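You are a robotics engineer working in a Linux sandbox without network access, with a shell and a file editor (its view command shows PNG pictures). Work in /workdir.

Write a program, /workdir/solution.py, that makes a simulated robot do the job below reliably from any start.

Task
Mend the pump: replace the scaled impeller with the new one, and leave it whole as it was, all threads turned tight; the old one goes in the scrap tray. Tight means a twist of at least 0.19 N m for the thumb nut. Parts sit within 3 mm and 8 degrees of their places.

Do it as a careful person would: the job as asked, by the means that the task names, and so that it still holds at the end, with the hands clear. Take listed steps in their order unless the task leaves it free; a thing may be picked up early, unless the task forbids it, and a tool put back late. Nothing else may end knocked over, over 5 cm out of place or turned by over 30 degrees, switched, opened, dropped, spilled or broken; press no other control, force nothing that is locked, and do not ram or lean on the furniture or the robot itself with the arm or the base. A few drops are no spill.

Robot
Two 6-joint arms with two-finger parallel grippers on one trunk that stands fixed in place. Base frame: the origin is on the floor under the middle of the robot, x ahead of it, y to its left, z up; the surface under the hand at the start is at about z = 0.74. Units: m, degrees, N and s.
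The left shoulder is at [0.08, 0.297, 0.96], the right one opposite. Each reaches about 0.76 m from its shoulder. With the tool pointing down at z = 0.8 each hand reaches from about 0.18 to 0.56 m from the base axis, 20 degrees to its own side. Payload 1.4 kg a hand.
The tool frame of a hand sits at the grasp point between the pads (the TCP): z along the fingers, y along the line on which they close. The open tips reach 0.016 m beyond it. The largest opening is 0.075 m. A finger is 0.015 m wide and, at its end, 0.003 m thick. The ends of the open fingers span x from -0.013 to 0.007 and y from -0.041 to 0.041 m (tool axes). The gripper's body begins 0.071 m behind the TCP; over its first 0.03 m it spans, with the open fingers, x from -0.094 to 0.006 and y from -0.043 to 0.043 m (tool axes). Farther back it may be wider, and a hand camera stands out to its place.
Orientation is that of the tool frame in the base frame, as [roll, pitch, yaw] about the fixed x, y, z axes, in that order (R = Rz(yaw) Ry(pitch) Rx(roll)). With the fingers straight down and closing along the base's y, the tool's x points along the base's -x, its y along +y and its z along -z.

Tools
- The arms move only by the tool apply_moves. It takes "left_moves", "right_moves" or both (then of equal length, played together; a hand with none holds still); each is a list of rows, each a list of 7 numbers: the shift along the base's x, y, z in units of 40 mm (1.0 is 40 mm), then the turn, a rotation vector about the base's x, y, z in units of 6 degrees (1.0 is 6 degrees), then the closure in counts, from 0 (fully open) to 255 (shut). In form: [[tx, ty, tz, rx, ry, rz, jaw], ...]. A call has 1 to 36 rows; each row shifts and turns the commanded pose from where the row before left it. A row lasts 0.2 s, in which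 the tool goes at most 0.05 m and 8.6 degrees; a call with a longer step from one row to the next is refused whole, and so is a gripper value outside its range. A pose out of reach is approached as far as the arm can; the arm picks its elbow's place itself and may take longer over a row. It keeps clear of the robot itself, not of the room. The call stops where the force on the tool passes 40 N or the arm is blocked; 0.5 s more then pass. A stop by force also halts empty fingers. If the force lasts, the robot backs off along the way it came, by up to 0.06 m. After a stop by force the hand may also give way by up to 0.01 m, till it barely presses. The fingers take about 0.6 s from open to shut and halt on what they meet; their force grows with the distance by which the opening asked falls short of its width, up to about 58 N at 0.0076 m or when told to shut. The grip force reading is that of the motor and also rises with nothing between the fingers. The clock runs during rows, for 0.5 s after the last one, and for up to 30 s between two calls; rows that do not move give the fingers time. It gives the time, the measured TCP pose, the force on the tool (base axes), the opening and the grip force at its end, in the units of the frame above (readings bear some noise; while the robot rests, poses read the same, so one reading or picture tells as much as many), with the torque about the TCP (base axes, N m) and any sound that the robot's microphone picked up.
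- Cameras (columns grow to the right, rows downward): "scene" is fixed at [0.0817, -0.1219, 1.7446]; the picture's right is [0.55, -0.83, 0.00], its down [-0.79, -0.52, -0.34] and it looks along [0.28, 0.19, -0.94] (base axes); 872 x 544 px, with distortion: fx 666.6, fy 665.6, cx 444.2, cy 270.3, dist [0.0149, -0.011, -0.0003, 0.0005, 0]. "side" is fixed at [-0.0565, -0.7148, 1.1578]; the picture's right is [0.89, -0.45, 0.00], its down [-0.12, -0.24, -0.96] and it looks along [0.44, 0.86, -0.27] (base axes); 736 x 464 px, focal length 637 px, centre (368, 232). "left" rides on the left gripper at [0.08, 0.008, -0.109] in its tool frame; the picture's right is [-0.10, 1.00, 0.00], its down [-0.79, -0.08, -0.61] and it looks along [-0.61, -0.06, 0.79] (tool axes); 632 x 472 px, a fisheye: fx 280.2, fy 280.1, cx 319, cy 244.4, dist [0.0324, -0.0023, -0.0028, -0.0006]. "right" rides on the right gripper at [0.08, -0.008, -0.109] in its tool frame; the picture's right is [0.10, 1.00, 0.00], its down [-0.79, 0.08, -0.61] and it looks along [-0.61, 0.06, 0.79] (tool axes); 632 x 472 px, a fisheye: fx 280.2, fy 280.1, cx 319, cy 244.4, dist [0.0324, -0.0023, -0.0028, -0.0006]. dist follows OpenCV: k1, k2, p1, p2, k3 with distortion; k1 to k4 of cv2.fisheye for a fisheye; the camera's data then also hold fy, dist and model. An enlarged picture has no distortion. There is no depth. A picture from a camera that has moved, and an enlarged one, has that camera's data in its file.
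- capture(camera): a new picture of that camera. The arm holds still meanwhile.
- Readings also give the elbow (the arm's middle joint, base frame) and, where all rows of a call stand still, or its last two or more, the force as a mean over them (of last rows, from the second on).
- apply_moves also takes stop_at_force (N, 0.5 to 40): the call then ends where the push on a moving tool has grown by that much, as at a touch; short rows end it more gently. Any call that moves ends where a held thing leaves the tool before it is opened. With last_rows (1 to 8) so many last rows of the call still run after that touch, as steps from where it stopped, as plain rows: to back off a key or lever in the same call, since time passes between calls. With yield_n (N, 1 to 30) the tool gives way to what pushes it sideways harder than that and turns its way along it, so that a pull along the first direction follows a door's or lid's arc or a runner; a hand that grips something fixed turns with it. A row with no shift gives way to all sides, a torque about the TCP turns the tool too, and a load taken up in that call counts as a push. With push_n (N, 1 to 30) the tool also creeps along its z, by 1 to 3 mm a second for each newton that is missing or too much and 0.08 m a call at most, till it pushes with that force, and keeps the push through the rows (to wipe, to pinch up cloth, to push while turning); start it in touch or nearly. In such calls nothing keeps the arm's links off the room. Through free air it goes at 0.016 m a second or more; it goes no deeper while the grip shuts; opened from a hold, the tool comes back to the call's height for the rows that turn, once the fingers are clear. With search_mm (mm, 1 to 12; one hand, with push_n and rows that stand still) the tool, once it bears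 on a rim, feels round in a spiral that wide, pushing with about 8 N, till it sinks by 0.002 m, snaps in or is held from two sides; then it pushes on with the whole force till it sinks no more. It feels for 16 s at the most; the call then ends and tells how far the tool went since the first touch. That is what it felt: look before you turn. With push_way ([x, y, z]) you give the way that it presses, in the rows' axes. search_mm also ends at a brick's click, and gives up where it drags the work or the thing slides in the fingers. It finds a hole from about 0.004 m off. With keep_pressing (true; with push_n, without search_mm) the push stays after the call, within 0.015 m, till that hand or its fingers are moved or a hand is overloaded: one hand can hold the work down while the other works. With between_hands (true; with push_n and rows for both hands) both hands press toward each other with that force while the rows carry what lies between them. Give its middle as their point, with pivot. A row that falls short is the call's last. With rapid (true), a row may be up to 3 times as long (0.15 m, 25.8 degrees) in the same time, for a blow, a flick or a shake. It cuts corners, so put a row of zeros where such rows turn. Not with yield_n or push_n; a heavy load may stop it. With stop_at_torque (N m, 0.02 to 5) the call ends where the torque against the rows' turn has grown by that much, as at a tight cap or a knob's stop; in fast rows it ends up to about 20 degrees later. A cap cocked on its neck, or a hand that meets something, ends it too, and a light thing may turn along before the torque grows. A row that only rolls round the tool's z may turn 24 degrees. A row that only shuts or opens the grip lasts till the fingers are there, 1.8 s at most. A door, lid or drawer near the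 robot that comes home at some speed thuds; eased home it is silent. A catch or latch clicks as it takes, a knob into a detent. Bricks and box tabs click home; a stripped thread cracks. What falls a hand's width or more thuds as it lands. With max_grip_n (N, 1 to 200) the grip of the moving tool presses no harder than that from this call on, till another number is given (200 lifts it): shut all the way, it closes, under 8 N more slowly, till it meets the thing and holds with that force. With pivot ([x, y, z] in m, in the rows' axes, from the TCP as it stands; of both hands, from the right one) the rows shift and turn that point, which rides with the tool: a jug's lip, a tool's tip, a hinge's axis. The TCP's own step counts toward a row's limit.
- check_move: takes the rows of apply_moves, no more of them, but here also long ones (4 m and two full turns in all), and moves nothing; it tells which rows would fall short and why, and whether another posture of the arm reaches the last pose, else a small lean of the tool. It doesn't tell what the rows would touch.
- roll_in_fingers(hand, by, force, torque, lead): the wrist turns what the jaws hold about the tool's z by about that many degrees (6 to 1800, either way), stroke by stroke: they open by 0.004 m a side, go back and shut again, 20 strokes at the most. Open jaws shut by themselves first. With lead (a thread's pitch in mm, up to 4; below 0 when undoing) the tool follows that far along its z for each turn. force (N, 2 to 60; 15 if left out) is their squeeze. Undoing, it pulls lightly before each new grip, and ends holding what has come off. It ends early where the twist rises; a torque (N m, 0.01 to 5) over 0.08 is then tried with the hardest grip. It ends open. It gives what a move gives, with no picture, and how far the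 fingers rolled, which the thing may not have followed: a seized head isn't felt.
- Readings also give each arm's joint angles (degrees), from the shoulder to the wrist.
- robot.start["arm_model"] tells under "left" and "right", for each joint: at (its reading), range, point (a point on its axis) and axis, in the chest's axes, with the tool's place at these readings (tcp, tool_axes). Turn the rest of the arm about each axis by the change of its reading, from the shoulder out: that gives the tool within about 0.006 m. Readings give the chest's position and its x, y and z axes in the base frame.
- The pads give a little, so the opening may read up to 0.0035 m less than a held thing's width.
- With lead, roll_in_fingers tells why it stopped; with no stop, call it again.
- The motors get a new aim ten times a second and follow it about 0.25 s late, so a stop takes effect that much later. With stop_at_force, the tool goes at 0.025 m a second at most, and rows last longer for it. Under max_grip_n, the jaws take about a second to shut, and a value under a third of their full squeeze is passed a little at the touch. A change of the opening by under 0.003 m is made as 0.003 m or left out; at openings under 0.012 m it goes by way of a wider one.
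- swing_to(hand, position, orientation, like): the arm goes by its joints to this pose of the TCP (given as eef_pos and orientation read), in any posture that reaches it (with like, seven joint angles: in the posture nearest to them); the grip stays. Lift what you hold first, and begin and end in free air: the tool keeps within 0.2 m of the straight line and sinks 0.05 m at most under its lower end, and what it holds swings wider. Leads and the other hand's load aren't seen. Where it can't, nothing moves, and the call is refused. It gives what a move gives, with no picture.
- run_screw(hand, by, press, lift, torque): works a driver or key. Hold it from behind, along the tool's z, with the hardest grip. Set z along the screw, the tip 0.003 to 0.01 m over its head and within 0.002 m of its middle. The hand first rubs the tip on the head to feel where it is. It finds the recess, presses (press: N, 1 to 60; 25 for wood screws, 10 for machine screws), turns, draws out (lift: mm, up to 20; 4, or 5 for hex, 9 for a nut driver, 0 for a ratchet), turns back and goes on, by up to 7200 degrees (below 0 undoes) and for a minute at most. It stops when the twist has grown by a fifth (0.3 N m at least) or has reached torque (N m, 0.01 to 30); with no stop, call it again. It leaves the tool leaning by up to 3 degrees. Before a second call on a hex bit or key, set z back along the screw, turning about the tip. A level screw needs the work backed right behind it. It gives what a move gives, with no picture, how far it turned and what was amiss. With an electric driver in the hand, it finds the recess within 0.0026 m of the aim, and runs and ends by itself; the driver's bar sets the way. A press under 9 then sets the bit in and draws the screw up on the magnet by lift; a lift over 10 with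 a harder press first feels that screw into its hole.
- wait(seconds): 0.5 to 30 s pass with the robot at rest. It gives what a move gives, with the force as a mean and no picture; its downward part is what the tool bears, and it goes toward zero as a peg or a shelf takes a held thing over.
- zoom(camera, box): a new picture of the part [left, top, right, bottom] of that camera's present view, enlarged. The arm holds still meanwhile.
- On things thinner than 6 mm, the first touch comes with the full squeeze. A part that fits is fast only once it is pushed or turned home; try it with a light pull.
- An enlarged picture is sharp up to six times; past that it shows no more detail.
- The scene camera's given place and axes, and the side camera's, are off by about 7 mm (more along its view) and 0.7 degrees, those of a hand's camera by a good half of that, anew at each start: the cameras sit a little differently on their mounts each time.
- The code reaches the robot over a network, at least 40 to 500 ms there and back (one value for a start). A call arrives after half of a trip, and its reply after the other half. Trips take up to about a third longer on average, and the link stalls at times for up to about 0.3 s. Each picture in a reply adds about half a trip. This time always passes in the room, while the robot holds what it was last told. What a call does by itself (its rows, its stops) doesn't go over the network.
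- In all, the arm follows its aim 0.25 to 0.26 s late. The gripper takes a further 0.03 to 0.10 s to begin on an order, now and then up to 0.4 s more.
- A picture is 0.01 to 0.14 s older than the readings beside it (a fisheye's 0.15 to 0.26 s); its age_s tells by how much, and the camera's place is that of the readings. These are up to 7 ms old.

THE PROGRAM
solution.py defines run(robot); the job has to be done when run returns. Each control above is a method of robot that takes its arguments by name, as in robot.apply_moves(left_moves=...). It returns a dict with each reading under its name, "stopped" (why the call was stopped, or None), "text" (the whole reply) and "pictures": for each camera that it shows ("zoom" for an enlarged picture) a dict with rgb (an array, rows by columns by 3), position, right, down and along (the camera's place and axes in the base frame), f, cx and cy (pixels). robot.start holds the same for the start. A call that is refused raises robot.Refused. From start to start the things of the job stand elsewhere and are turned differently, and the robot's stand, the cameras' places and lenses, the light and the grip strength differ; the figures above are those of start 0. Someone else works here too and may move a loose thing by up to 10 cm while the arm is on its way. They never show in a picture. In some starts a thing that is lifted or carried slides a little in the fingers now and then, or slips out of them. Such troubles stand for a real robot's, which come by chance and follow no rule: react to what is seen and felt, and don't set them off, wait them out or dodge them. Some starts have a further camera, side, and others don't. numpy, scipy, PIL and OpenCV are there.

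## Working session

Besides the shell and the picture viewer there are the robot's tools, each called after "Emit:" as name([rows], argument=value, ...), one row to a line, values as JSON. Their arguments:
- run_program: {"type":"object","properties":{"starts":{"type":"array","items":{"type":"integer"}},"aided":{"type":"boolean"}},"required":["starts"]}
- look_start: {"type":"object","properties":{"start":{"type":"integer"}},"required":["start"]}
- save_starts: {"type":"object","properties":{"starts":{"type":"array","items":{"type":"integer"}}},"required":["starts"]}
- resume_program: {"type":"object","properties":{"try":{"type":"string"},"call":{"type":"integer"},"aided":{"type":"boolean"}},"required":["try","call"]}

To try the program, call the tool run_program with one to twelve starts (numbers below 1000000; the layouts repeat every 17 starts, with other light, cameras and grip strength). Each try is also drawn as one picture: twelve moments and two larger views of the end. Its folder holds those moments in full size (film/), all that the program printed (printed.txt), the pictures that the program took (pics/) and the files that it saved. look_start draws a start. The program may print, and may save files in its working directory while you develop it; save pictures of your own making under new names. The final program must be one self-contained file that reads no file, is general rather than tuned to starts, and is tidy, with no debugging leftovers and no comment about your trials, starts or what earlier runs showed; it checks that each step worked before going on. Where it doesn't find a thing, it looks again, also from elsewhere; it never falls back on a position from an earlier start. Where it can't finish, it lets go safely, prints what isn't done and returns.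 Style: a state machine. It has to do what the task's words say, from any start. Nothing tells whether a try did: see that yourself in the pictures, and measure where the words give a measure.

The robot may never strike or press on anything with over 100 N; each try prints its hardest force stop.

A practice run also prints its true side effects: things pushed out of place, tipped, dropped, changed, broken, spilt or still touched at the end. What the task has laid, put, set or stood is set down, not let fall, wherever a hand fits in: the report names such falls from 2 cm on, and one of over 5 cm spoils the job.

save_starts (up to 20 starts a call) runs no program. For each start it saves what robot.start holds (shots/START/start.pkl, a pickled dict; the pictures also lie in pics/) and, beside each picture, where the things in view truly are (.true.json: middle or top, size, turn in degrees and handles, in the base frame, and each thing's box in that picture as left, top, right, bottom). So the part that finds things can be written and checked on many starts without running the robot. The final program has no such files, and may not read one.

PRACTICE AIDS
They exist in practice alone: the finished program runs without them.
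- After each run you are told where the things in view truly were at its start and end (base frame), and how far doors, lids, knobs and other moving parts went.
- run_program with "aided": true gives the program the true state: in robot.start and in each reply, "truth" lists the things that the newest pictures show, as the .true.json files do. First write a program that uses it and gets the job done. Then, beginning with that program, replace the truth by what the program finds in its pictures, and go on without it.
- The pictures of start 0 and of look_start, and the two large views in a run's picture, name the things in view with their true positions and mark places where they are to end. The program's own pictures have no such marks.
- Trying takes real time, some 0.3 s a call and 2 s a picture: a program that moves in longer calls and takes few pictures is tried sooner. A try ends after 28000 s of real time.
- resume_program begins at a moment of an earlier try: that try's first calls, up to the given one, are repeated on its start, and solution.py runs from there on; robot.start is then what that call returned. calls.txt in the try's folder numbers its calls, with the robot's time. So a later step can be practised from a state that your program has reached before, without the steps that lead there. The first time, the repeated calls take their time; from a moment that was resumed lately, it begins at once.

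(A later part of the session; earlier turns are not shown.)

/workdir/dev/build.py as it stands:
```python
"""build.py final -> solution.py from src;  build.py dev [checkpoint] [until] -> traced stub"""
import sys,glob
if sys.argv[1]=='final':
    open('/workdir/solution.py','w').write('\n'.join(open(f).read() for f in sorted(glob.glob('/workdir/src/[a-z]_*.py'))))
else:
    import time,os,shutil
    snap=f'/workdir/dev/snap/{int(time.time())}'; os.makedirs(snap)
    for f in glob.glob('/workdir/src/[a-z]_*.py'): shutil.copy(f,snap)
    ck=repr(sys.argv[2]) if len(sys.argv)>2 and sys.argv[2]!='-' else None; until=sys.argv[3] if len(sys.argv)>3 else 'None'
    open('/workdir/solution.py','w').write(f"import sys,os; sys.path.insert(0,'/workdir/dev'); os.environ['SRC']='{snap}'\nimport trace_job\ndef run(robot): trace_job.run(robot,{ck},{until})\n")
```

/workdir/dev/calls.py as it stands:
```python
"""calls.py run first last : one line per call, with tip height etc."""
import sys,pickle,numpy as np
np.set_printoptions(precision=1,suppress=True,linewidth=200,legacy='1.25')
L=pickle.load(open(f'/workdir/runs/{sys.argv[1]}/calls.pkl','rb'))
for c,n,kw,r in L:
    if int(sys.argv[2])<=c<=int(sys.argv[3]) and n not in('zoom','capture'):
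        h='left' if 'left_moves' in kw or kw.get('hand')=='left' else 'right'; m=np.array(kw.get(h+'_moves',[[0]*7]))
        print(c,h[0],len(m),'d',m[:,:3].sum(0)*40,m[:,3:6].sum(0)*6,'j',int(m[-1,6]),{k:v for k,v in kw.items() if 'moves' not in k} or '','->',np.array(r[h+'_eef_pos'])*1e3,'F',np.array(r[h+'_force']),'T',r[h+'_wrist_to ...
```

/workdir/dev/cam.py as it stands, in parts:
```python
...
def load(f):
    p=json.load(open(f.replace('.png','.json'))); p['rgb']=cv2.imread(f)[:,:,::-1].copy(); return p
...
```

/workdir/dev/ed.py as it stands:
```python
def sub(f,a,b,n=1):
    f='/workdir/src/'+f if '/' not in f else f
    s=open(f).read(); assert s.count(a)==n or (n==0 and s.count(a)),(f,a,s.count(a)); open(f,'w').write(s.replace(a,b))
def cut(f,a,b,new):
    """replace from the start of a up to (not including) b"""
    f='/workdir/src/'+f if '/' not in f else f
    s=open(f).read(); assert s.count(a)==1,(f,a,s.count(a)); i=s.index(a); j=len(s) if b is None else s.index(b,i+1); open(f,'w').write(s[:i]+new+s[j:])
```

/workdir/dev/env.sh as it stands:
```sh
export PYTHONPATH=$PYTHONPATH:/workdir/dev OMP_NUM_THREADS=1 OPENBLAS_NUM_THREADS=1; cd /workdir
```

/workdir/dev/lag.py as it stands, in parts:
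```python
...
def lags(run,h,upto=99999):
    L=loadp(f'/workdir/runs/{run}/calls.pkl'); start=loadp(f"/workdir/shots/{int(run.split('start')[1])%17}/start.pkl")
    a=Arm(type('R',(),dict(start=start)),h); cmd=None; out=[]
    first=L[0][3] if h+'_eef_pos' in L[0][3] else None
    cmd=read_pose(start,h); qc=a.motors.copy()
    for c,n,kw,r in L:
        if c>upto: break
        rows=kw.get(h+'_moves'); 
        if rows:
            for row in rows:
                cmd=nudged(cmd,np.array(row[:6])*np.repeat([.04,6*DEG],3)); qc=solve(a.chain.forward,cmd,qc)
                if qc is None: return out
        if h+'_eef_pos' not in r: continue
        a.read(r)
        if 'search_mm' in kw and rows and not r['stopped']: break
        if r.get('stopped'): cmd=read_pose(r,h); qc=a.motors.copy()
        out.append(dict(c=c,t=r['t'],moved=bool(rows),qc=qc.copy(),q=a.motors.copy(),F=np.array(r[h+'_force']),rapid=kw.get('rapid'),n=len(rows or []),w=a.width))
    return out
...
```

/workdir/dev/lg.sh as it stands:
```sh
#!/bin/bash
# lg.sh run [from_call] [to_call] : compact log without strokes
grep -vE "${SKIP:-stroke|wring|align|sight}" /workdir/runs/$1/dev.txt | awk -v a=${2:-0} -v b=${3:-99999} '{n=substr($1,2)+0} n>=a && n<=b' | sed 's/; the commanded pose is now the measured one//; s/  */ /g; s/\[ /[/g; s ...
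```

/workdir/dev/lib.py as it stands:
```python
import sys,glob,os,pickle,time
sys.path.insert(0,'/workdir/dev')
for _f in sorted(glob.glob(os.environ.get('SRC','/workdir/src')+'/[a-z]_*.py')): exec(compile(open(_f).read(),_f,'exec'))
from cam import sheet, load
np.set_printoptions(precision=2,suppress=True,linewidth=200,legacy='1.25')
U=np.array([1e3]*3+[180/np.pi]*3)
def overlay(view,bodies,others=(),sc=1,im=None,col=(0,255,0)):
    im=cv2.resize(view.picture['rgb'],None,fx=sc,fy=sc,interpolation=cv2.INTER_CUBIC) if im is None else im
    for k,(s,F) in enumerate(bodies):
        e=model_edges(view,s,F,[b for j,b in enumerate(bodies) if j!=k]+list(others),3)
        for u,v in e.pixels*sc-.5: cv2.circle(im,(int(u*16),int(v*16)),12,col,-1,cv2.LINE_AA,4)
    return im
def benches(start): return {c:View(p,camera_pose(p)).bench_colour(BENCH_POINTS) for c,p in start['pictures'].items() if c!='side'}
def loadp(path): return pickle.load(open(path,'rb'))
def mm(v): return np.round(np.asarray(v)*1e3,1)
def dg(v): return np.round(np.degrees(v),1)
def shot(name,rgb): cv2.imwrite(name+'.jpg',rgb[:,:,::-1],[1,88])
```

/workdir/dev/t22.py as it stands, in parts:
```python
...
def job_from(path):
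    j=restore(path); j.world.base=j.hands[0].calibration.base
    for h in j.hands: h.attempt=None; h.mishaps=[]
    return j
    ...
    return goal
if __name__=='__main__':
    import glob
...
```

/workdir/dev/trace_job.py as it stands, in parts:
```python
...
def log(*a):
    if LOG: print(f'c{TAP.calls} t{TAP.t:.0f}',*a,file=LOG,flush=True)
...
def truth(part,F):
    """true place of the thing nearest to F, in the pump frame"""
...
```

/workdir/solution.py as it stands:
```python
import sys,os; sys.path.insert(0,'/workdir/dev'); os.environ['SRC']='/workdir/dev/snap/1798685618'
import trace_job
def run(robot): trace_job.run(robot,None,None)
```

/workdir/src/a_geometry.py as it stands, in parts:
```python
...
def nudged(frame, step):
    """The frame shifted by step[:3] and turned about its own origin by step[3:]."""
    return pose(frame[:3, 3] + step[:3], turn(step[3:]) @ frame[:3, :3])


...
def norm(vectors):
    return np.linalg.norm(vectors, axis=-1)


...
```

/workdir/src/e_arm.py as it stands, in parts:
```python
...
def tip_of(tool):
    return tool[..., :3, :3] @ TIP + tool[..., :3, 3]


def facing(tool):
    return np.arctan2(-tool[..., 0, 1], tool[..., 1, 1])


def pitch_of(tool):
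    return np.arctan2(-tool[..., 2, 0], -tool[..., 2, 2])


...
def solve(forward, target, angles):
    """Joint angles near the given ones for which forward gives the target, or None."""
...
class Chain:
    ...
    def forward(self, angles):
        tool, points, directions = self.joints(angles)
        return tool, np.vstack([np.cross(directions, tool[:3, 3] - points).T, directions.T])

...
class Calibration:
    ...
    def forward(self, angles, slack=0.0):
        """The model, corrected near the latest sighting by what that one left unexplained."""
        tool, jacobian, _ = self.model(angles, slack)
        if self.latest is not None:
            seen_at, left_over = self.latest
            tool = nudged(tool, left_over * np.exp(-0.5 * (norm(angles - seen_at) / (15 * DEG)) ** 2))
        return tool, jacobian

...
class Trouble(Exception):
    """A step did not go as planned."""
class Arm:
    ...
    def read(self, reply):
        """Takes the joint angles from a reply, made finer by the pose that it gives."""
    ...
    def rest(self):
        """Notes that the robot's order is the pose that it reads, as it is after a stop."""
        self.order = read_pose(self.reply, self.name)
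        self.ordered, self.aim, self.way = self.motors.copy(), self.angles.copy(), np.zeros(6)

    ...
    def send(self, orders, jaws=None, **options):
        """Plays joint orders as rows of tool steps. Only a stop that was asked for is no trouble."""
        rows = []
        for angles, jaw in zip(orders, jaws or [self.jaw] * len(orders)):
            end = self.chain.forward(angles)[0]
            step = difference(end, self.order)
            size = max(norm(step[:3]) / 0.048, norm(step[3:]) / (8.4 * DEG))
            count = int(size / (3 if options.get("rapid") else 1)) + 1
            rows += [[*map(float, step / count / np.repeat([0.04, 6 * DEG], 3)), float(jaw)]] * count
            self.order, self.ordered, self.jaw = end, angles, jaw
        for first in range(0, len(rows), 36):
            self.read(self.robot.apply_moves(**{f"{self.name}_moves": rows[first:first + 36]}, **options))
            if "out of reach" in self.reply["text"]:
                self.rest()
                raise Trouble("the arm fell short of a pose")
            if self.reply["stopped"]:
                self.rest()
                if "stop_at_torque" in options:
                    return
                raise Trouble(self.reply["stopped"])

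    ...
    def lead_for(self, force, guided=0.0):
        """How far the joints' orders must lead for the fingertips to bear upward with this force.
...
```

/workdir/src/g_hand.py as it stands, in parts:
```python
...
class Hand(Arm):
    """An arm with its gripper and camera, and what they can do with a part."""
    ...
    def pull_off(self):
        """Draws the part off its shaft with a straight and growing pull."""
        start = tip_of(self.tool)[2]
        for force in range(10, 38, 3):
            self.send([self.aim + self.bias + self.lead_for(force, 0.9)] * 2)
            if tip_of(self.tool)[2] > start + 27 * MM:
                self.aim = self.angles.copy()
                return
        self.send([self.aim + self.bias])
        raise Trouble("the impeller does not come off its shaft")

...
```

```bash
cd /workdir; . dev/env.sh; SKIP='sight|align' dev/lg.sh 030_start33 255 304 | cut -c1-150 | sed 's/drift.*tip/tip/' | tail -22;  SKIP='align' dev/lg.sh 030_start33 376 394 | cut -c1-150; python dev/calls.py 030_start33 380 389 | cut -c1-230
```

```text
c265 spot nut 0.99 n 92 [0.6 53.9 121.8] lean 0.7 yaw -75.0 TRUE [0. 54. 122.] tilt 0 yaw 146.0
c268 stroke l z 121.4 tz 0.13 net 0.03 tip [-0.7 54.2 125.3] yaw -118.8 p 14.8 w 24.8 F [-2. 1. 3.]
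c270 stroke l z 120.9 tz 0.11 net 0.01 tip [-1.1 54.2 124.5] yaw -118.7 p 15.1 w 24.6 F [-0. -0. 2.]
c272 stroke l z 120.4 tz 0.15 net 0.05 tip [-1.3 54.2 125.8] yaw -118.7 p 15.0 w 24.8 F [-14. 6. 1.]
c274 stroke l z 119.9 tz 0.1 net 0.00 tip [-0.3 54.9 124.7] yaw -118.4 p 14.8 w 24.8 F [1. -1. 0.]
c276 stroke l z 119.5 tz 0.09 net -0.01 tip [-0.2 54.7 126.1] yaw -118.8 p 15.0 w 24.6 F [-1. -0. -0.]
c277 spot nut 1.00 n 74 [0.1 54.3 119.4] lean 0.3 yaw -75.0 TRUE [0. 54. 120.] tilt 0 yaw 18.0
c279 stroke l z 118.9 tz 0.1 net 0.00 tip [-0.7 54.6 125.5] yaw -118.5 p 14.9 w 25.0 F [-10. 4. 0.]
c281 stroke l z 118.4 tz 0.1 net 0.00 tip [-0.7 55.4 124.2] yaw -118.4 p 14.8 w 24.8 F [-5. 3. -0.]
c283 stroke l z 118.0 tz 0.11 net 0.01 tip [-0.4 54.7 124.3] yaw -118.6 p 15.1 w 24.6 F [-1. -0. 0.]
c285 stroke l z 117.5 tz 0.14 net 0.04 tip [-1.8 54. 123.] yaw -118.4 p 15.1 w 25.0 F [-10. 4. 1.]
c287 stroke l z 117.0 tz 0.1 net 0.00 tip [-0.5 54.9 122.7] yaw -118.8 p 14.6 w 24.6 F [-0. -2. 0.]
c288 spot nut 1.00 n 74 [-0.1 54.4 116.9] lean 0.4 yaw -75.0 TRUE [0. 54. 117.] tilt 0 yaw 253.0
c290 stroke l z 116.4 tz 0.14 net 0.04 tip [-1.4 53.9 121.] yaw -118.6 p 15.0 w 24.6 F [-12. 6. -2.]
c292 stroke l z 116.1 tz 0.1 net 0.00 tip [-0.4 55.2 120.9] yaw -118.7 p 14.6 w 25.0 F [-10. 4. 0.]
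c294 !! stopped in row 10 (left hand): the torque grew by the amount asked None
c294 stroke l z 116.1 tz -0.1 net -0.20 tip [0.7 54. 121.9] yaw -69.2 p 14.7 w 24.6 F [6. -4. 4.]
c297 wring l z 116.1 tz 0.37 net 0.27 tip [1.8 53.9 126.4] yaw -16.6 p 15.7 w 24.1 F [6. -6. 1.]
c298 wring l z 116.1 tz 0.43 net 0.33 tip [1.5 53.4 126.3] yaw -21.0 p 15.7 w 24.1 F [5. -4. 2.]
c303 spot nut 1.00 n 90 [0.2 54.3 115.2] lean 0.6 yaw -75.0 TRUE [0. 54. 116.] tilt 0 yaw 146.0
c303 STEP 11 START_NUT cpu 59
c303 plan r grip 0 yaw 34.8 p 15.0 cpu 1.0
c376 spot nut 0.99 n 91 [-0.1 -54.2 116.2] lean 0.4 yaw -75.2 TRUE [0. -54. 116.] tilt 0 yaw -34.0
c376 STEP 13 TIGHTEN_NUT cpu 67
c376 strokes left [15. -118.9 51.1] cpu 0.6
c379 sight l True 0.90 n 381 [-0.3 -1.1 1.7 0.1 -0.1 -0.1]
c380 spot nut 0.99 n 92 [1.9 54. 119.1] lean 0.7 yaw -75.0 TRUE [0. 54. 116.] tilt 0 yaw 146.0
c383 !! stopped in row 3 (left hand): the torque grew by the amount asked None
c383 stroke l z 119.1 tz -0.15 net -0.25 drift [0.4 0.2 -0.6] tip [0.6 55.7 126.1] yaw 47.4 p 15.5 w 24.4 F [-6. 4. -3.]
c386 wring l z 119.1 tz 0.24 net 0.14 drift [-1. -1.5 -0.7] tip [1.8 53.2 124.4] yaw -17.8 p 14.4 w 24.4 F [5. -3. 1.]
c387 wring l z 119.1 tz 0.37 net 0.27 drift [-1. -1.5 -0.7] tip [1.9 53.2 124.9] yaw -22.3 p 14.5 w 24.4 F [7. -5. 2.]
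c388 wring l z 119.1 tz 0.44 net 0.34 drift [-1. -1.5 -0.7] tip [1.8 52.9 125.] yaw -26.7 p 14.4 w 24.4 F [-4. 1. 0.]
c392 sight l True 0.89 n 466 [-0.8 0.4 -3. 0.1 0.3 -0.1]
c393 spot nut 1.00 n 89 [0.6 53.9 115.6] lean 0.8 yaw -75.0 TRUE [0. 54. 116.] tilt 0 yaw 138.0
c393 STEP 14 INSPECT cpu 69
c393 STEP 15 FIND_PARTS cpu 69
381 l 1 d [ -1.2   3.4 -24.4] [ 0.3  0.6 -0.3] j 125  -> [452.4  38.2 884.5] F [ 2.  -1.6  2.7] T 0.09 w 0.0382  
382 l 6 d [-2.1 -3.8  4.9] [-0.4  6.9 86.8] j 125 {'rapid': True} -> [449.4  34.6 886. ] F [-7.6  6.1 -1.2] T -0.1 w 0.0382  
383 l 12 d [12.4  2.9 -0.5] [   1.3  -17.1 -169.3] j 255 {'rapid': True, 'max_grip_n': 40, 'stop_at_torque': 0.1} -> [449.8  36.1 886.4] F [-5.8  4.5 -2.9] T -0.15 w 0.0244 stopped in row 3 (left hand): the torque grew by the amou
384 l 5 d [7.2 8.8 4.5] [  0.2  -6.8 -62.5] j 125 {'rapid': True} -> [456.7  45.4 885.2] F [ 9.9 -6.1  1.6] T 0.13 w 0.0384  
385 l 1 d [-3.8 -5.6 -0.4] [ 0.5 -0.3  0.5] j 125  -> [454.   41.5 884.4] F [ 5.9 -3.2  0.3] T -0.08 w 0.0384  
386 l 2 d [ 2.6  4.  -0. ] [-0.4 -0.2 -5.5] j 255 {'max_grip_n': 200} -> [455.1  42.3 884.5] F [ 5.  -3.4  0.9] T 0.24 w 0.0244  
387 l 2 d [ 0.3  0.2 -0.4] [ 0.1 -0.5 -5. ] j 255 {'max_grip_n': 200} -> [455.4  42.6 884.5] F [ 6.7 -4.7  1.9] T 0.37 w 0.0244  
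388 l 2 d [ 0.4  0.1 -0.3] [ 0.1 -0.5 -5. ] j 255 {'max_grip_n': 200} -> [455.5  42.6 884.3] F [-4.1  1.4  0.1] T 0.44 w 0.0244  
389 l 2 d [2.2 1.2 3.3] [ 0.4 -0.2  3.5] j 125 {'rapid': True} -> [457.7  43.6 885.9] F [-2.6  1.2 -3.3] T -0.04 w 0.0382  
```

```bash
cd /workdir; . dev/env.sh; dev/lg.sh 030_start12 150 225 | cut -c1-170; python dev/calls.py 030_start12 156 160 | cut -c1-200;  python dev/calls.py 030_start12 190 202 | cut -c1-200
```

```text
c151 pick l scaled impeller True tip [1. -0.4 103.] yaw -45.1 p 24.7 w 15.8 F [-0. 1. 2.] plan [1. -1. 103.8]
c160 !! stopped in row 2 (left hand): the force on the tool passed its limit at 40 N (the readings are from after the stop) None
c160 STEP 7 RECOVER cpu 39
c161 let_go [0.4 0.3 89.6] lean 0.3 yaw 0.2 tip [0.1 0.5 107.7] yaw -45.1 p 24.5 w 29.7 F [-3. 2. -2.]
c164 spot scaled impeller 0.90 n 199 [-0.1 0.1 88.] lean 0.5 yaw 0.2 TRUE [0. 0. 88.] tilt 0 yaw 0.0
c164 STEP 8 SCRAP_OLD cpu 41
c164 plan l grip 0 yaw -44.8 p 25.0 cpu 1.4
c167 spot scaled impeller 0.89 n 201 [-1. 0.9 88.3] lean 0.2 yaw 0.1 TRUE [0. 0. 88.] tilt 0 yaw 0.0
c171 pick l scaled impeller True tip [-0.3 0.6 104.9] yaw -44.8 p 24.7 w 15.8 F [-0. 1. 2.] plan [0.8 -0.8 104.9]
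c180 !! stopped in row 2 (left hand): the arm was blocked None
c180 STEP 9 RECOVER cpu 44
c181 let_go [-0.8 1.5 90.] lean 0.3 yaw 0.1 tip [-2.4 3.1 106.4] yaw -44.7 p 24.1 w 29.7 F [-2. 2. -2.]
c184 spot scaled impeller 0.89 n 199 [-0.5 0.5 87.6] lean 0.5 yaw -0.0 TRUE [0. 0. 88.] tilt 0 yaw 0.0
c184 STEP 10 SCRAP_OLD cpu 46
c184 plan r grip 0 yaw 45.0 p 35.0 cpu 9.1
c188 spot scaled impeller 0.82 n 197 [-1.3 -0.8 89.2] lean 0.5 yaw -0.1 TRUE [0. 0. 88.] tilt 0 yaw 0.0
c191 pick r scaled impeller True tip [-2.3 0.5 105.3] yaw 45.3 p 34.8 w 15.8 F [1. 0. 3.] plan [0.8 2. 104.7]
c202 PRINT SCRAP_OLD: the impeller does not come off its shaft
c202 STEP 11 RECOVER cpu 60
c203 let_go [-1.3 -1.8 91.7] lean 0.4 yaw -0.2 tip [-1. -1.8 107.8] yaw 45.0 p 35.0 w 29.7 F [-0. -0. 2.]
c206 spot scaled impeller 0.81 n 197 [-1.5 -0.8 87.8] lean 0.2 yaw -0.1 TRUE [0. 0. 90.] tilt 0 yaw 0.0
c206 STEP 12 SCRAP_OLD cpu 68
c206 plan r grip 0 yaw -45.1 p 35.0 cpu 8.4
c209 spot scaled impeller 0.85 n 196 [-0.1 0.2 92.5] lean 1.0 yaw 0.0 TRUE [0. 0. 90.] tilt 0 yaw 0.0
c214 pick r scaled impeller True tip [0.4 -1.5 110.8] yaw -44.8 p 35.4 w 15.8 F [-4. -4. 1.] plan [-0.2 -2.2 105.]
c223 pulled [6.7 -5.4 199.] lean 9.9 yaw 1.6 tip [4.8 -6.8 217.2] yaw -42.8 p 41.7 w 15.8 F [-8. -10. -4.]
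c225 hold 0.76 n 164 [26.1 147.3 46.9] lean 1.5 yaw 56.6 rel [0.7 0.1 13.5] TRUE [24. 148. 43.] tilt 1 yaw 56.0
c225 goal [25.5 147.5 0.1] lean 0.3 yaw 56.0 yaw 11.2 p 35.4
156 l 2 d [-0.3  0.5 10.3] [-0.5 -0.5  0. ] j 255  -> [455.6 -61.1 869.9] F [  5.3  -5.1 -18.6] T 0.04 w 0.0158  
157 l 2 d [-0.5  0.6 10.3] [-0.5 -0.5  0. ] j 255  -> [455.5 -61.6 871.1] F [ 11.5 -10.5 -18.7] T -0.08 w 0.0158  
158 l 2 d [-0.6  0.8 10.2] [-0.5 -0.5  0. ] j 255  -> [455.  -61.  871.5] F [  6.3  -6.5 -24.5] T 0.0 w 0.0158  
159 l 2 d [-0.8  0.9 10.2] [-0.5 -0.5  0. ] j 255  -> [455.5 -60.7 872.7] F [ 15.1 -14.1 -24.3] T -0.03 w 0.0158  
160 l 2 d [-1.   1.1 10.2] [-0.5 -0.5  0. ] j 255  -> [455.4 -61.4 866.3] F [-2.9  3.3 -0.9] T -0.03 w 0.0158 stopped in row 2 (left hand): the force on the tool passed i 
190 r 1 d [  0.    0.  -12.1] [ 0. -0.  0.] j 153  -> [454.9 -57.1 861.3] F [4.1 1.1 2.5] T 0.12 w 0.0299  
191 r 1 d [0. 0. 0.] [-0. -0. -0.] j 255 {'max_grip_n': 200} -> [454.4 -57.5 860.5] F [0.7 0.1 2.8] T 0.08 w 0.0158  
192 r 2 d [ 6.8  1.2 30.8] [ 1.9 -2.3  0.2] j 255  -> [455.1 -58.  862.3] F [ 3.7  1.9 -8.6] T 0.01 w 0.0158  
193 r 2 d [0.6 0.3 7.1] [ 0.4 -0.5 -0. ] j 255  -> [454.8 -57.5 862.7] F [ 5.7  1.7 -9.4] T 0.09 w 0.0158  
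194 r 2 d [0.5 0.3 7.1] [ 0.4 -0.5 -0. ] j 255  -> [455.1 -58.1 863.1] F [  8.2   4.1 -13.1] T 0.09 w 0.0158  
195 r 2 d [0.4 0.2 7.1] [ 0.4 -0.5 -0. ] j 255  -> [455.4 -58.6 863.5] F [  7.2   4.8 -15.7] T 0.01 w 0.0158  
196 r 2 d [0.3 0.1 7.1] [ 0.4 -0.5 -0. ] j 255  -> [455.7 -58.5 864.1] F [ 10.3   6.3 -19.4] T 0.05 w 0.0158  
197 r 2 d [0.2 0.1 7.1] [ 0.4 -0.5 -0. ] j 255  -> [455.8 -58.7 864.5] F [  9.3   5.1 -21.5] T 0.09 w 0.0158  
198 r 2 d [0.1 0.  7.1] [ 0.4 -0.5 -0. ] j 255  -> [455.6 -58.9 865. ] F [  9.8   7.  -23.1] T 0.05 w 0.0158  
199 r 2 d [ 0.  -0.   7.1] [ 0.4 -0.5 -0. ] j 255  -> [455.9 -59.2 866.3] F [ 15.1   9.9 -24.5] T 0.05 w 0.0158  
200 r 2 d [-0.1 -0.1  7.1] [ 0.4 -0.5 -0. ] j 255  -> [456.1 -59.5 866.7] F [ 13.7   9.9 -26.7] T 0.01 w 0.0158  
201 r 2 d [-0.2 -0.1  7.1] [ 0.4 -0.5 -0. ] j 255  -> [455.9 -59.8 868. ] F [ 13.8   9.7 -29.1] T 0.02 w 0.0158  
202 r 2 d [ -4.9  -2.3 -87.7] [-5.   5.6  0.2] j 255  -> [455.1 -59.2 863. ] F [-1.  -1.1  3.9] T -0.01 w 0.0158  
```

```bash
cd /workdir; . dev/env.sh; dev/lg.sh 030_start35 225 275 | cut -c1-170; echo; dev/lg.sh 030_start26 338 356 | cut -c1-170; echo; dev/lg.sh 030_start29 165 185 | cut -c1-170; echo;  dev/lg.sh 030_start28 193 206 | cut -c1-170
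```

```text
c226 spot housing 0.97 n 405 [-165.5 0.1 -3.4] lean 0.1 yaw 15.0 TRUE [-178. -7. 0.] tilt 0 yaw 15.0
c229 pick r housing True tip [-163.6 0.8 37.3] yaw 44.7 p 14.6 w 29.0 F [1. -1. 4.] plan [-163.7 -2.1 41.7]
c230 !! stopped in row 6 (right hand): the held thing left the tool None
c230 STEP 10 RECOVER cpu 99
c231 STEP 11 FIND_PARTS cpu 99
c234 find housing scene 0.98 n 376 [-105.2 10.9 0.3] lean 0.1 yaw 21.5 TRUE [-118. 6. 0.] tilt 0 yaw 21.0 cpu 3.7
c234 STEP 12 FIT_HOUSING cpu 103
c234 plan r grip 0 yaw 21.5 p 15.0 cpu 3.5
c236 spot housing 0.99 n 407 [-104.2 13.3 -3.1] lean 0.4 yaw 21.4 TRUE [-118. 6. 0.] tilt 0 yaw 21.0
c241 pick r housing True tip [-100.9 10. 37.9] yaw 21.3 p 15.1 w 29.0 F [-3. -2. 2.] plan [-103.1 11.8 41.6]
c243 hold 0.96 n 386 [1.4 -4.3 155.4] lean 0.7 yaw -0.0 rel [-0.6 0. 4.5] TRUE [-12. -3. 154.] tilt 1 yaw 0.0
c243 goal [0. 0. 80.] lean 0.0 yaw 0.0 yaw 0.1 p 15.8
c248 hold 0.95 n 386 [-0.2 -3.2 138.8] lean 0.1 yaw 0.2 rel [-0.6 0. 4.5] TRUE [-14. -3. 138.] tilt 0 yaw 0.0
c258 steered True [-0.9 0.2 124.] lean 1.2 yaw 0.3 TRUE [-14. 0. 123.] tilt 1 yaw 0.0
c258 insert [-0.9 0.2 124.] lean 1.2 yaw 0.3 tip [2. -0.1 162.6] yaw 0.4 p 13.9 w 29.0 F [0. -1. 1.]
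c260 press [-0.4 1. 80.3] lean 0.1 yaw -0.0 tip [1.8 0.9 119.] yaw 0.1 p 15.0 w 29.0 F [-4. -2. 0.]
c261 let_go [-0.4 1. 80.3] lean 0.1 yaw -0.0 tip [1.6 0.9 119.1] yaw 0.2 p 15.0 w 44.1 F [-3. -3. -1.]
c264 spot housing 0.94 n 312 [0.5 -0.5 78.] lean 0.2 yaw -0.0 TRUE [-14. 1. 80.] tilt 0 yaw 0.0
c264 STEP 13 START_NUT cpu 110
c264 plan r grip 0 yaw 47.7 p 15.0 cpu 1.1
c266 spot nut 1.00 n 90 [-118.7 109.5 -0.2] lean 0.1 yaw -6.8 TRUE [-117. 108. 0.] tilt 0 yaw -16.0
c266 pick r nut False tip [-117.8 112.6 55.6] yaw 47.8 p 14.8 w 38.1 F [2. 0. 1.] plan [-114.4 112.4 12.9]
c266 plan r grip 0 yaw 53.2 p 15.0 cpu 1.1
c268 spot nut 1.00 n 92 [-117.7 111.8 -2.] lean 0.4 yaw -6.7 TRUE [-117. 108. 0.] tilt 0 yaw -16.0
c271 pick r nut True tip [-116.4 111.1 2.6] yaw 53.3 p 14.9 w 24.5 F [1. 1. 2.] plan [-118. 110.5 5.5]
c273 hold 0.88 n 78 [2.6 51.8 146.6] lean 1.0 yaw -30.0 rel [-1.4 0.2 9.3] TRUE [2. 51. 148.] tilt 1 yaw -41.0
c273 goal [0. 54. 116.1] lean 0.0 yaw -30.0 yaw 30.1 p 15.2

c339 spot nut 1.00 n 91 [0. 53.7 116.4] lean 0.5 yaw -74.6 TRUE [0. 54. 116.] tilt 0 yaw -19.0
c339 STEP 14 START_NUT cpu 70
c339 plan r grip 0 yaw 42.5 p 15.0 cpu 1.0
c342 spot nut 0.99 n 89 [-126.6 -86.9 -0.5] lean 0.5 yaw -77.5 TRUE [-204. -93. 0.] tilt 0 yaw 21.0
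c347 pick r nut TROUBLE tip [-127.5 -85.4 2.9] yaw 42.5 p 14.9 w 0.0 F [0. 2. 1.] plan [-121.1 -84. 4.8]
c347 PRINT START_NUT: the fingers did not close on the nut
c347 STEP 15 RECOVER cpu 72
c348 STEP 16 FIND_PARTS cpu 72
c351 find nut scene 0.99 n 79 [-216.3 -93.6 -0.1] lean 0.8 yaw 2.1 TRUE [-216. -94. 0.] tilt 0 yaw 23.0 cpu 1.1
c351 STEP 17 START_NUT cpu 73
c351 plan r grip 0 yaw 77.1 p 15.0 cpu 1.2
c353 spot nut 1.00 n 89 [-214.4 -93.3 -2.1] lean 0.5 yaw 2.0 TRUE [-216. -94. 0.] tilt 0 yaw 23.0
c356 pick r nut True tip [-214.9 -91.8 1.9] yaw 77.2 p 14.8 w 24.8 F [-1. -0. 3.] plan [-216.1 -92.5 5.6]

c165 let_go [27.5 145.6 3.9] lean 0.6 yaw 26.7 tip [27. 145.9 13.4] yaw -18.1 p 19.1 w 30.4 F [-0. 1. 2.]
c167 spot scaled impeller 0.92 n 198 [31.1 146. 8.3] lean 0.7 yaw 27.9 TRUE [25. 146. 4.] tilt 0 yaw 28.0
c167 STEP 7 FIT_NEW cpu 40
c167 plan r grip 0 yaw 10.7 p 15.0 cpu 0.4
c170 spot new impeller 0.94 n 204 [-143.2 -130.1 -2.4] lean 0.3 yaw 55.2 TRUE [-189. -105. 0.] tilt 0 yaw -37.0
c175 pick r new impeller TROUBLE tip [-141.4 -132. 13.4] yaw 10.0 p 15.0 w 0.0 F [-0. 1. 3.] plan [-143.4 -128.3 15.8]
c175 PRINT FIT_NEW: the fingers did not close on the new impeller
c175 STEP 8 RECOVER cpu 42
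c176 STEP 9 FIND_PARTS cpu 42
c179 find new impeller scene 0.96 n 233 [-210.8 -92.8 -0.5] lean 0.2 yaw 53.1 TRUE [-211. -93. 0.] tilt 0 yaw -37.0 cpu 4.1
c179 STEP 10 FIT_NEW cpu 46
c179 plan r grip 0 yaw 8.1 p 5.0 cpu 0.5
c181 spot new impeller 0.94 n 204 [-210.1 -94.5 -2.8] lean 0.2 yaw 52.9 TRUE [-211. -93. 0.] tilt 0 yaw -37.0
c184 pick r new impeller True tip [-209.5 -95.6 13.1] yaw 8.1 p 4.8 w 16.0 F [-1. 2. 3.] plan [-210.5 -92.7 16.]

c194 spot new impeller 0.86 n 121 [-0. 0.1 84.4] lean 0.1 yaw -0.4 TRUE [0. 0. 87.] tilt 0 yaw 90.0
c194 STEP 8 FIT_HOUSING cpu 45
c194 plan r grip 0 yaw 45.0 p 15.0 cpu 2.9
c196 spot housing 0.94 n 388 [-205.2 8.5 -1.7] lean 0.2 yaw 14.6 TRUE [-210. 43. 0.] tilt 0 yaw 14.0
c196 pick r housing False tip [-209.3 -26.7 88.] yaw 45.1 p 15.3 w 43.8 F [0. -1. 4.] plan [-210. -28. 40.9]
c196 plan r grip 0 yaw 44.6 p 15.0 cpu 3.2
c198 spot housing TROUBLE 0.30 n 366 None TRUE [-207. 56. 0.] tilt 0 yaw 14.0
c198 pick r housing TROUBLE tip [-203.8 11.3 85.7] yaw 44.7 p 15.0 w 43.8 F [1. -2. 3.] plan [-203.3 10.1 39.6]
c198 PRINT FIT_HOUSING: the housing is not where it was
c198 STEP 9 RECOVER cpu 64
c199 STEP 10 FIND_PARTS cpu 64
c202 find housing scene 0.96 n 384 [-193.8 59. 0.2] lean 0.2 yaw 13.6 TRUE [-207. 56. 0.] tilt 0 yaw 14.0 cpu 3.0
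c202 STEP 11 FIT_HOUSING cpu 68
c202 plan r grip 0 yaw 43.6 p 15.0 cpu 3.2
c204 spot housing 0.95 n 396 [-194.6 60.7 -1.8] lean 0.2 yaw 13.7 TRUE [-207. 56. 0.] tilt 0 yaw 14.0
```

```bash
cd /workdir; . dev/env.sh; for f in runs/029_*/dev.txt runs/030_*/dev.txt; do awk -v f=$f '/pick . scaled impeller True/{c=substr($1,2); h=$4} /pulled/{printf "%s:%s%d ", substr(f,6,11), h, 7+3*(substr($1,2)-c)}' $f; done; echo; ls runs/030_start12/ck | head -9 | tr '\n' ' '; grep -h "blocked" runs/030_start26/dev.txt runs/030_start31/dev.txt | cut -c1-80; python dev/calls.py 030_start26 216 219 | cut -c1-200; dev/lg.sh 030_start26 214 236 | cut -c1-170; python dev/calls.py 030_start31 183 185 | cut -c1-200; dev/lg.sh 030_start31 180 200 | cut -c1-170
```

```text
029_start10:l28 029_start11:l25 029_start12:l28 029_start13:l22 029_start14:l22 029_start15:l22 029_start16:l28 029_start17:l25 029_start18:r34 029_start20:l22 029_start24:l25 029_start25:l22 030_start12:r34 030_start24:l22 030_start26:l31 030_start27:l31 030_start28:l25 030_start29:l25 030_start30:l19 030_start31:l31 030_start32:l25 030_start33:l19 030_start34:l37 030_start35:r25 
00_c0.pkl 01_c4.pkl 02_c7.pkl 03_c30.pkl 04_c79.pkl 05_c128.pkl 06_c144.pkl 07_c160.pkl 08_c164.pkl c218 t403    !! stopped in row 10 (right hand): the arm was blocked; the command
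c218 t403 PRINT FIT_NEW: stopped in row 10 (right hand): the arm was blocked; th
c184 t433    !! stopped in row 9 (right hand): the arm was blocked; the commande
c184 t433 PRINT FIT_NEW: stopped in row 9 (right hand): the arm was blocked; the
216 r 1 d [-0.6 -0.4 -3.3] [-0.2  0.3 -0. ] j 255  -> [458.9 -16.8 867. ] F [-3.  -1.5  2.5] T 0.0 w 0.016  
218 r 13 d [ 2.6  0.7 -4.9] [ 1.4 -1.2 -1.2] j 255  -> [459.2 -16.  852.1] F [0.5 0.2 1.7] T -0.01 w 0.016 stopped in row 10 (right hand): the arm was blocked; the com 
219 r 1 d [-0.1 -0.  -0. ] [ 0.1 -0.1 -0.1] j 153  -> [458.3 -16.8 851.1] F [-1.2 -1.4  1.2] T -0.03 w 0.0298  
c217 steered True [-0.3 -0.4 101.6] lean 0.8 yaw 90.9 TRUE [0. 0. 101.] tilt 1 yaw 180.0
c217 insert [-0.3 -0.4 101.6] lean 0.8 yaw 90.9 tip [-0.3 -0.1 116.6] yaw 46.4 p 19.5 w 16.0 F [-3. -2. 2.]
c218 !! stopped in row 10 (right hand): the arm was blocked None
c218 STEP 10 RECOVER cpu 50
c219 let_go [0.7 0.6 86.9] lean 0.6 yaw 90.5 tip [-0.1 -0.2 100.8] yaw 45.9 p 19.7 w 29.8 F [-1. -1. 1.]
c222 spot new impeller 0.96 n 198 [0.5 0.5 87.2] lean 0.1 yaw 90.1 TRUE [0. 0. 87.] tilt 0 yaw 180.0
c222 STEP 11 FIT_HOUSING cpu 52
c222 plan r grip 0 yaw 61.0 p 20.0 cpu 3.3
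c224 spot housing 0.97 n 409 [-180.7 13.7 -0.7] lean 0.3 yaw 30.8 TRUE [-192. 7. 0.] tilt 0 yaw 31.0
c229 pick r housing True tip [-175.5 15.9 38.4] yaw 59.7 p 19.7 w 29.0 F [0. -0. 1.] plan [-179.5 17.2 41.]
c231 hold 0.98 n 377 [0.4 -4.5 147.7] lean 0.3 yaw -1.1 rel [-0.2 -0. 4.5] TRUE [-13. -4. 147.] tilt 0 yaw -1.0
c231 goal [0. 0. 80.] lean 0.0 yaw 0.0 yaw 28.2 p 19.8
c236 hold 0.96 n 377 [-1.2 -3.9 136.9] lean 0.3 yaw -0.0 rel [-0.2 -0. 4.5] TRUE [-15. -4. 136.] tilt 0 yaw 0.0
184 r 16 d [ 2.7  2.  -2.6] [ 1.9 -0.3  1.2] j 255  -> [458.2  94.5 857.2] F [1.  2.6 4.6] T -0.03 w 0.0158 stopped in row 9 (right hand): the arm was blocked; the comm 
185 r 1 d [ 0. -0.  0.] [-0.  0. -0.] j 153  -> [455.4  92.1 852.6] F [-3.8 -3.1  1.5] T 0.0 w 0.03  
c183 steered True [-0.5 -0.5 102.] lean 1.2 yaw -1.2 TRUE [-1. 0. 101.] tilt 1 yaw -1.0
c183 insert [-0.5 -0.5 102.] lean 1.2 yaw -1.2 tip [2. 2.2 118.6] yaw 44.0 p 34.7 w 15.8 F [-3. -3. 2.]
c184 !! stopped in row 9 (right hand): the arm was blocked None
c184 STEP 8 RECOVER cpu 44
c185 let_go [0. 0.7 85.9] lean 0.8 yaw -0.2 tip [-0.4 0.7 97.7] yaw 45.0 p 33.8 w 30.0 F [-4. -3. 2.]
c188 spot new impeller 0.96 n 195 [0.5 0.3 87.] lean 0.3 yaw -1.1 TRUE [0. 0. 87.] tilt 0 yaw -1.0
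c188 STEP 9 FIT_HOUSING cpu 45
c188 plan l grip 0 yaw -45.2 p 15.0 cpu 3.4
c191 spot housing 0.97 n 404 [-163.5 0.5 -0.1] lean 0.2 yaw -15.3 TRUE [-175. 5. 0.] tilt 0 yaw -15.0
c194 pick l housing True tip [-161.5 -0.2 40.9] yaw -45.4 p 15.0 w 29.0 F [0. 0. 3.] plan [-160.9 -0.6 41.9]
c196 hold 0.95 n 369 [0.3 1.3 154.1] lean 1.0 yaw 0.4 rel [-0.4 -0. 6.6] TRUE [-15. 0. 153.] tilt 1 yaw 0.0
c196 goal [0. 0. 80.] lean 0.0 yaw 0.0 yaw -29.7 p 15.9
```

```bash
cd /workdir; . dev/env.sh; cat > dev/t24.py <<'E'
from t22 import *
for f in ('/workdir/runs/030_start12/ck/07_c160.pkl','/workdir/runs/030_start12/ck/11_c202.pkl'):
    j=job_from(f); h=j.active; T=h.calibration.forward(h.aim)[0]
    for g in (0,0.4,0.65,0.9):
        q=h.aim+h.lead_for(37,g); T2=h.calibration.forward(q)[0]
        print(g,mm(tip_of(T2)-tip_of(T)),dg(pitch_of(T2)-pitch_of(T)),dg(q),dg(facing(T)))
E
python dev/t24.py
```

```text
0 [ 61.3 -59.6 223.5] 36.0 [42.  33.2 58.4 24.1 87.3 -6.2] -45.0
0.4 [ 36.4 -35.2 174.5] 23.9 [42.  33.7 59.9 34.2 87.3 -6.2] -45.0
0.65 [ 17.9 -17.3 148.3] 16.4 [42.  34.1 60.8 40.5 87.4 -6.2] -45.0
0.9 [ -2.5   2.2 125.9] 8.8 [42.  34.4 61.7 46.8 87.4 -6.1] -45.0
0 [ 88.3  62.6 240.4] 42.1 [ 28.5  14.4  96.2  -9.2  74.9 -15.1] 45.0
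0.4 [ 60.7  41.4 164.4] 26.6 [ 28.2  15.2  98.6   3.4  75.5 -14.7] 45.0
0.65 [ 36.   24.2 122.9] 17.1 [ 28.1  15.7 100.1  11.4  75.9 -14.5] 45.0
0.9 [ 6.4  4.6 87.2] 7.5 [ 27.9  16.2 101.5  19.3  76.3 -14.3] 45.0
```

```bash
cd /workdir; . dev/env.sh; python - <<'E'
from ed import *
sub('src/g_hand.py','for force in range(10, 38, 3):','for force in range(10, 42, 2):')
sub('src/g_hand.py','self.lead_for(force, 0.9)','self.lead_for(force, 0.45)')
E
python dev/build.py dev /workdir/runs/030_start12/ck/06_c144.pkl 7
```

```text
(no output)
```

Emit:
resume_program(try="030_start12", call=144, aided=true)

```text
start 12: the program ran to its end; ended at 329 s after 18 calls; force stops 0; side effects: pump impeller worn is still touched; picture: runs/031_start12/film.png
truly, at the start (base frame, m): new impeller middle [0.316, -0.183, 0.752], turned -125.0 degrees; pump housing middle [0.446, -0.055, 0.851], turned -90.0 degrees; thumb nut middle [0.46, -0.001, 0.864], turned -90.0 degrees; thumb nut middle [0.46, -0.109, 0.864], turned -90.0 degrees; scaled impeller middle [0.46, -0.055, 0.839], turned -90.0 degrees; pump scrap top [0.484, 0.091, 0.744], turned 101.0 degrees; red plug middle [0.239, -0.374, 0.748], turned 0.0 degrees; blue plug middle [0.327, -0.384, 0.748], turned 0.0 degrees; scrap tray middle [0.484, 0.091, 0.752], turned 101.0 degrees; yellow plug middle [0.195, -0.404, 0.748], turned 0.0 degrees; white plug middle [0.283, -0.419, 0.748], turned 0.0 degrees; green plug middle [0.371, -0.399, 0.748], turned 0.0 degrees; bearing ring middle [0.495, 0.25, 0.746], turned 90.0 degrees; strainer basket middle [0.575, 0.242, 0.767], turned -65.0 degrees
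truly, at the end (base frame, m): new impeller middle [0.316, -0.183, 0.752], turned -125.0 degrees; pump housing middle [0.271, -0.043, 0.771], turned -75.0 degrees; thumb nut middle [0.339, 0.057, 0.748], turned -64.0 degrees; thumb nut middle [0.4, -0.216, 0.748], turned -138.0 degrees; scaled impeller middle [0.46, -0.055, 0.841], turned -90.0 degrees; pump scrap top [0.484, 0.091, 0.744], turned 101.0 degrees; scrap tray middle [0.484, 0.091, 0.752], turned 101.0 degrees; leaflet middle [0.698, -0.02, 0.873], turned -89.0 degrees; white plug middle [0.283, -0.419, 0.748], turned 0.0 degrees; yellow plug middle [0.195, -0.404, 0.748], turned 0.0 degrees; red plug middle [0.239, -0.374, 0.748], turned 0.0 degrees; blue plug middle [0.327, -0.384, 0.748], turned 0.0 degrees; green plug middle [0.371, -0.399, 0.748], turned 0.0 degrees; bearing ring middle [0.495, 0.25, 0.746], turned 90.0 degrees; strainer basket middle [0.575, 0.242, 0.767], turned -65.0 degrees; filter cylinder middle [0.665, 0.245, 0.774], turned -90.0 degrees
```

```bash
cd /workdir; . dev/env.sh; dev/lg.sh 031_start12 140 225 | cut -c1-170; python dev/calls.py 031_start12 151 175 | cut -c1-170
```

```text
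c144 STEP 6 SCRAP_OLD cpu 1
c144 plan l grip 0 yaw -45.0 p 25.0 cpu 0.3
c148 spot scaled impeller 0.90 n 201 [1.2 -1. 89.] lean 0.3 yaw 0.2 TRUE [0. 0. 87.] tilt 0 yaw 0.0
c151 pick l scaled impeller True tip [1.6 -1.8 103.] yaw -45.3 p 24.7 w 15.8 F [2. -1. 2.] plan [1. -1. 103.8]
c162 !! stopped in row 2 (left hand): the arm was blocked None
151 l 1 d [0. 0. 0.] [ 0. -0.  0.] j 255 {'max_grip_n': 200} -> [453.6 -63.5 863.3] F [ 1.8 -1.3  2. ] T 0.04 w 0.0158  
152 l 3 d [17.  -8.4 50.3] [-4.6 -5.2  1.1] j 255  -> [456.5 -60.9 865.8] F [ -3.6   2.7 -11.1] T 0.07 w 0.0158  
153 l 2 d [ 2.1 -1.8  9. ] [-0.8 -0.9  0. ] j 255  -> [456.6 -61.3 866.8] F [ 7.2 -7.9 -8.7] T 0.03 w 0.0158  
154 l 2 d [ 2.  -1.7  9.1] [-0.8 -0.9  0. ] j 255  -> [456.6 -61.8 867.6] F [ 13.7 -12.2  -8.3] T -0.03 w 0.0158  
155 l 2 d [ 1.9 -1.6  9.2] [-0.8 -0.9  0. ] j 255  -> [456.4 -62.  867.9] F [  8.9  -7.8 -11.2] T -0.03 w 0.0158  
156 l 2 d [ 1.8 -1.5  9.3] [-0.8 -0.9  0. ] j 255  -> [456.1 -62.1 868.3] F [ 10.5  -9.5 -14.3] T -0.01 w 0.0158  
157 l 2 d [ 1.7 -1.4  9.3] [-0.8 -0.9  0. ] j 255  -> [456.2 -62.2 868.8] F [  6.7  -6.3 -17.1] T -0.04 w 0.0158  
158 l 2 d [ 1.5 -1.3  9.4] [-0.8 -0.9  0. ] j 255  -> [456.1 -62.4 869.3] F [  3.5  -2.  -19.6] T -0.05 w 0.0158  
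159 l 2 d [ 1.4 -1.2  9.5] [-0.8 -0.9  0. ] j 255  -> [456.8 -61.9 869.9] F [  0.6  -1.1 -21.7] T -0.01 w 0.0158  
160 l 2 d [ 1.3 -1.1  9.5] [-0.8 -0.9  0. ] j 255  -> [457.2 -61.8 870.7] F [  6.9  -5.8 -20.8] T -0.01 w 0.0158  
161 l 2 d [ 1.2 -0.9  9.6] [-0.8 -0.9  0. ] j 255  -> [457.2 -61.7 872.5] F [  9.2  -9.4 -21.9] T -0.01 w 0.0158  
162 l 2 d [ 1.  -0.8  9.6] [-0.8 -0.9  0. ] j 255  -> [454.9 -61.1 865.6] F [-3.8  2.5 -3.7] T 0.01 w 0.0158 stopped in row 2 (left hand): the arm was blocked; the comma 
```

```bash
cd /workdir; . dev/env.sh; cat > dev/t26.py <<'E'
"""joint lag (order - reading) along the calls of a run"""
import sys,pickle
from lib import *
import pickle
def lags(run,a,b,start_ck):
    from t22 import job_from
    j=job_from(start_ck); L=pickle.load(open(f'/workdir/runs/{run}/calls.pkl','rb'))
    H={h.name:h for h in j.hands}; c0=j.robot.calls
    for n,name,kw,rep in L:
        if n<=c0 or name!='apply_moves': continue
        if n>b: break
        hn='left' if 'left_moves' in kw else 'right'; h=H[hn]; peak=None
        for r in kw[hn+'_moves']:
            h.order=nudged(h.order,np.array(r[:6])*np.repeat([0.04,6*DEG],3))
            q=solve(h.chain.forward,h.order,h.ordered); h.ordered=q if q is not None else h.ordered
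            if peak is None or norm(h.ordered-h.motors)>norm(peak-h.motors): peak=h.ordered; po=h.order
        before=h.motors; h.read(rep)
        ref=before if rep['stopped'] else h.motors
        if n>=a: print(n,hn[0],dg(peak-ref),round(mm(norm((po-h.chain.forward(ref)[0])[:3,3]))),rep[hn+'_force'],(rep['stopped'] or '')[17:60])
        if rep['stopped']: h.rest()
if __name__=='__main__':
    import glob
    run=sys.argv[1]; a,b=int(sys.argv[2]),int(sys.argv[3])
    ck=max((f for f in glob.glob(f'/workdir/runs/{run}/ck/*') if int(f.split('_c')[-1][:-4])<a),key=lambda f:int(f.split('_c')[-1][:-4]))
    lags(run,a,b,ck)
E
python dev/t26.py 030_start12 158 160; python dev/t26.py 030_start12 178 180; python dev/t26.py 030_start12 200 201; python dev/t26.py 031_start12 159 162; python dev/t26.py 030_start26 218 218;  python dev/t26.py 030_start31 184 184; for s in 24 27 28 32 33 34; do c=$(awk '/FIT_NEW/{p=1} p&&/ press /{print substr($1,2); exit}' runs/030_start$s/dev.txt); python dev/t26.py 030_start$s $c $c; done; grep -h -A0 "pulled" runs/030_start34/dev.txt | cut -c1-20
```

```text
158 l [-0.3 -8.5 -2.8  4.7 -0.5  0.1] 86 [6.3, -6.5, -24.5] 
159 l [-0.3 -9.4 -3.2  5.4 -0.5  0.1] 95 [15.1, -14.1, -24.3] 
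160 l [ -0.3 -10.3  -3.6   6.   -0.5   0.1] 105 [-2.9, 3.3, -0.9] (left hand): the force on the tool passed i
178 l [-0.2 -8.3 -1.9  3.8 -0.4 -0.2] 80 [10.7, -11.1, -23.7] 
179 l [-0.2 -9.1 -2.3  4.3 -0.4 -0.2] 89 [13.7, -14.5, -26.3] 
180 l [ -0.2 -10.1  -2.7   5.   -0.4  -0.2] 99 [-2.9, 2.7, -1.9] (left hand): the arm was blocked; the comma
200 r [-0.3 -8.  -3.4  4.6 -1.   1.2] 75 [13.7, 9.9, -26.7] 
201 r [-0.3 -8.6 -3.6  4.9 -1.1  1.2] 80 [13.8, 9.7, -29.1] 
159 l [-0.2 -7.8 -3.5 -2.8 -0.5  0.2] 104 [0.6, -1.1, -21.7] 
160 l [-0.2 -8.4 -3.8 -3.  -0.6  0.2] 113 [6.9, -5.8, -20.8] 
161 l [-0.2 -8.9 -4.2 -3.3 -0.6  0.2] 121 [9.2, -9.4, -21.9] 
162 l [-0.2 -9.6 -4.5 -3.5 -0.6  0.2] 130 [-3.8, 2.5, -3.7] (left hand): the arm was blocked; the comma
218 r [-0.2 12.1  8.4 -2.3  0.4  0.9] 144 [0.5, 0.2, 1.7]  (right hand): the arm was blocked; the com
184 r [-0.5 13.3  8.   5.9 -2.  -1. ] 192 [1.0, 2.6, 4.6] (right hand): the arm was blocked; the comm
200 r [ 0.1  9.6  5.8 -1.5  0.2 -0.1] 108 [-6.7, -2.3, -2.4] 
185 r [ 0.2 10.9  4.6 -1.8 -0.2 -0.1] 111 [-8.9, -4.4, -1.7] 
190 r [ 0.2 10.8  4.6 -1.  -0.2 -0.3] 111 [-1.4, 0.3, 0.6] 
197 r [-0.3 10.6  6.9 -1.5  0.1 -0.5] 125 [-3.2, -2.9, 0.0] 
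192 r [ 0.1 11.2  5.  -1.  -0.1 -0.4] 120 [-4.5, -1.9, -2.9] 
185 l [-0.3  9.1  6.  -1.2 -0.3 -0.5] 106 [-3.3, 1.6, -0.7] 
c156 t307   pulled [
```

```bash
cd /workdir; . dev/env.sh; cat > dev/x1.py <<'E'
import trace_job; from trace_job import *
def tug(self):
    start=tip_of(self.tool)[2]; base=self.aim+self.bias
    for force in (28,31,34,37,40,43):
        lead=self.lead_for(force,0.6)
        try: self.send([base+lead*s for s in (0.3,0.6,1,1,0.6,0.3,0.3)],rapid=True)
        except Trouble as e: log('   T',e); raise
        log('  tug',force,dg(lead),mm(tip_of(self.tool)[2]-start),truth(self.part,self.carried))
        if tip_of(self.tool)[2]>start+27*MM: self.aim=self.angles.copy(); return
    raise Trouble('no')
def run(robot,ck,until):
    Hand.pull_off=tug
    trace_job.run(robot,ck,until)
E
python dev/build.py dev /workdir/runs/030_start12/ck/06_c144.pkl 7; sed -i 's/import trace_job/import x1/; s/trace_job.run/x1.run/' solution.py
```

```text
(no output)
```

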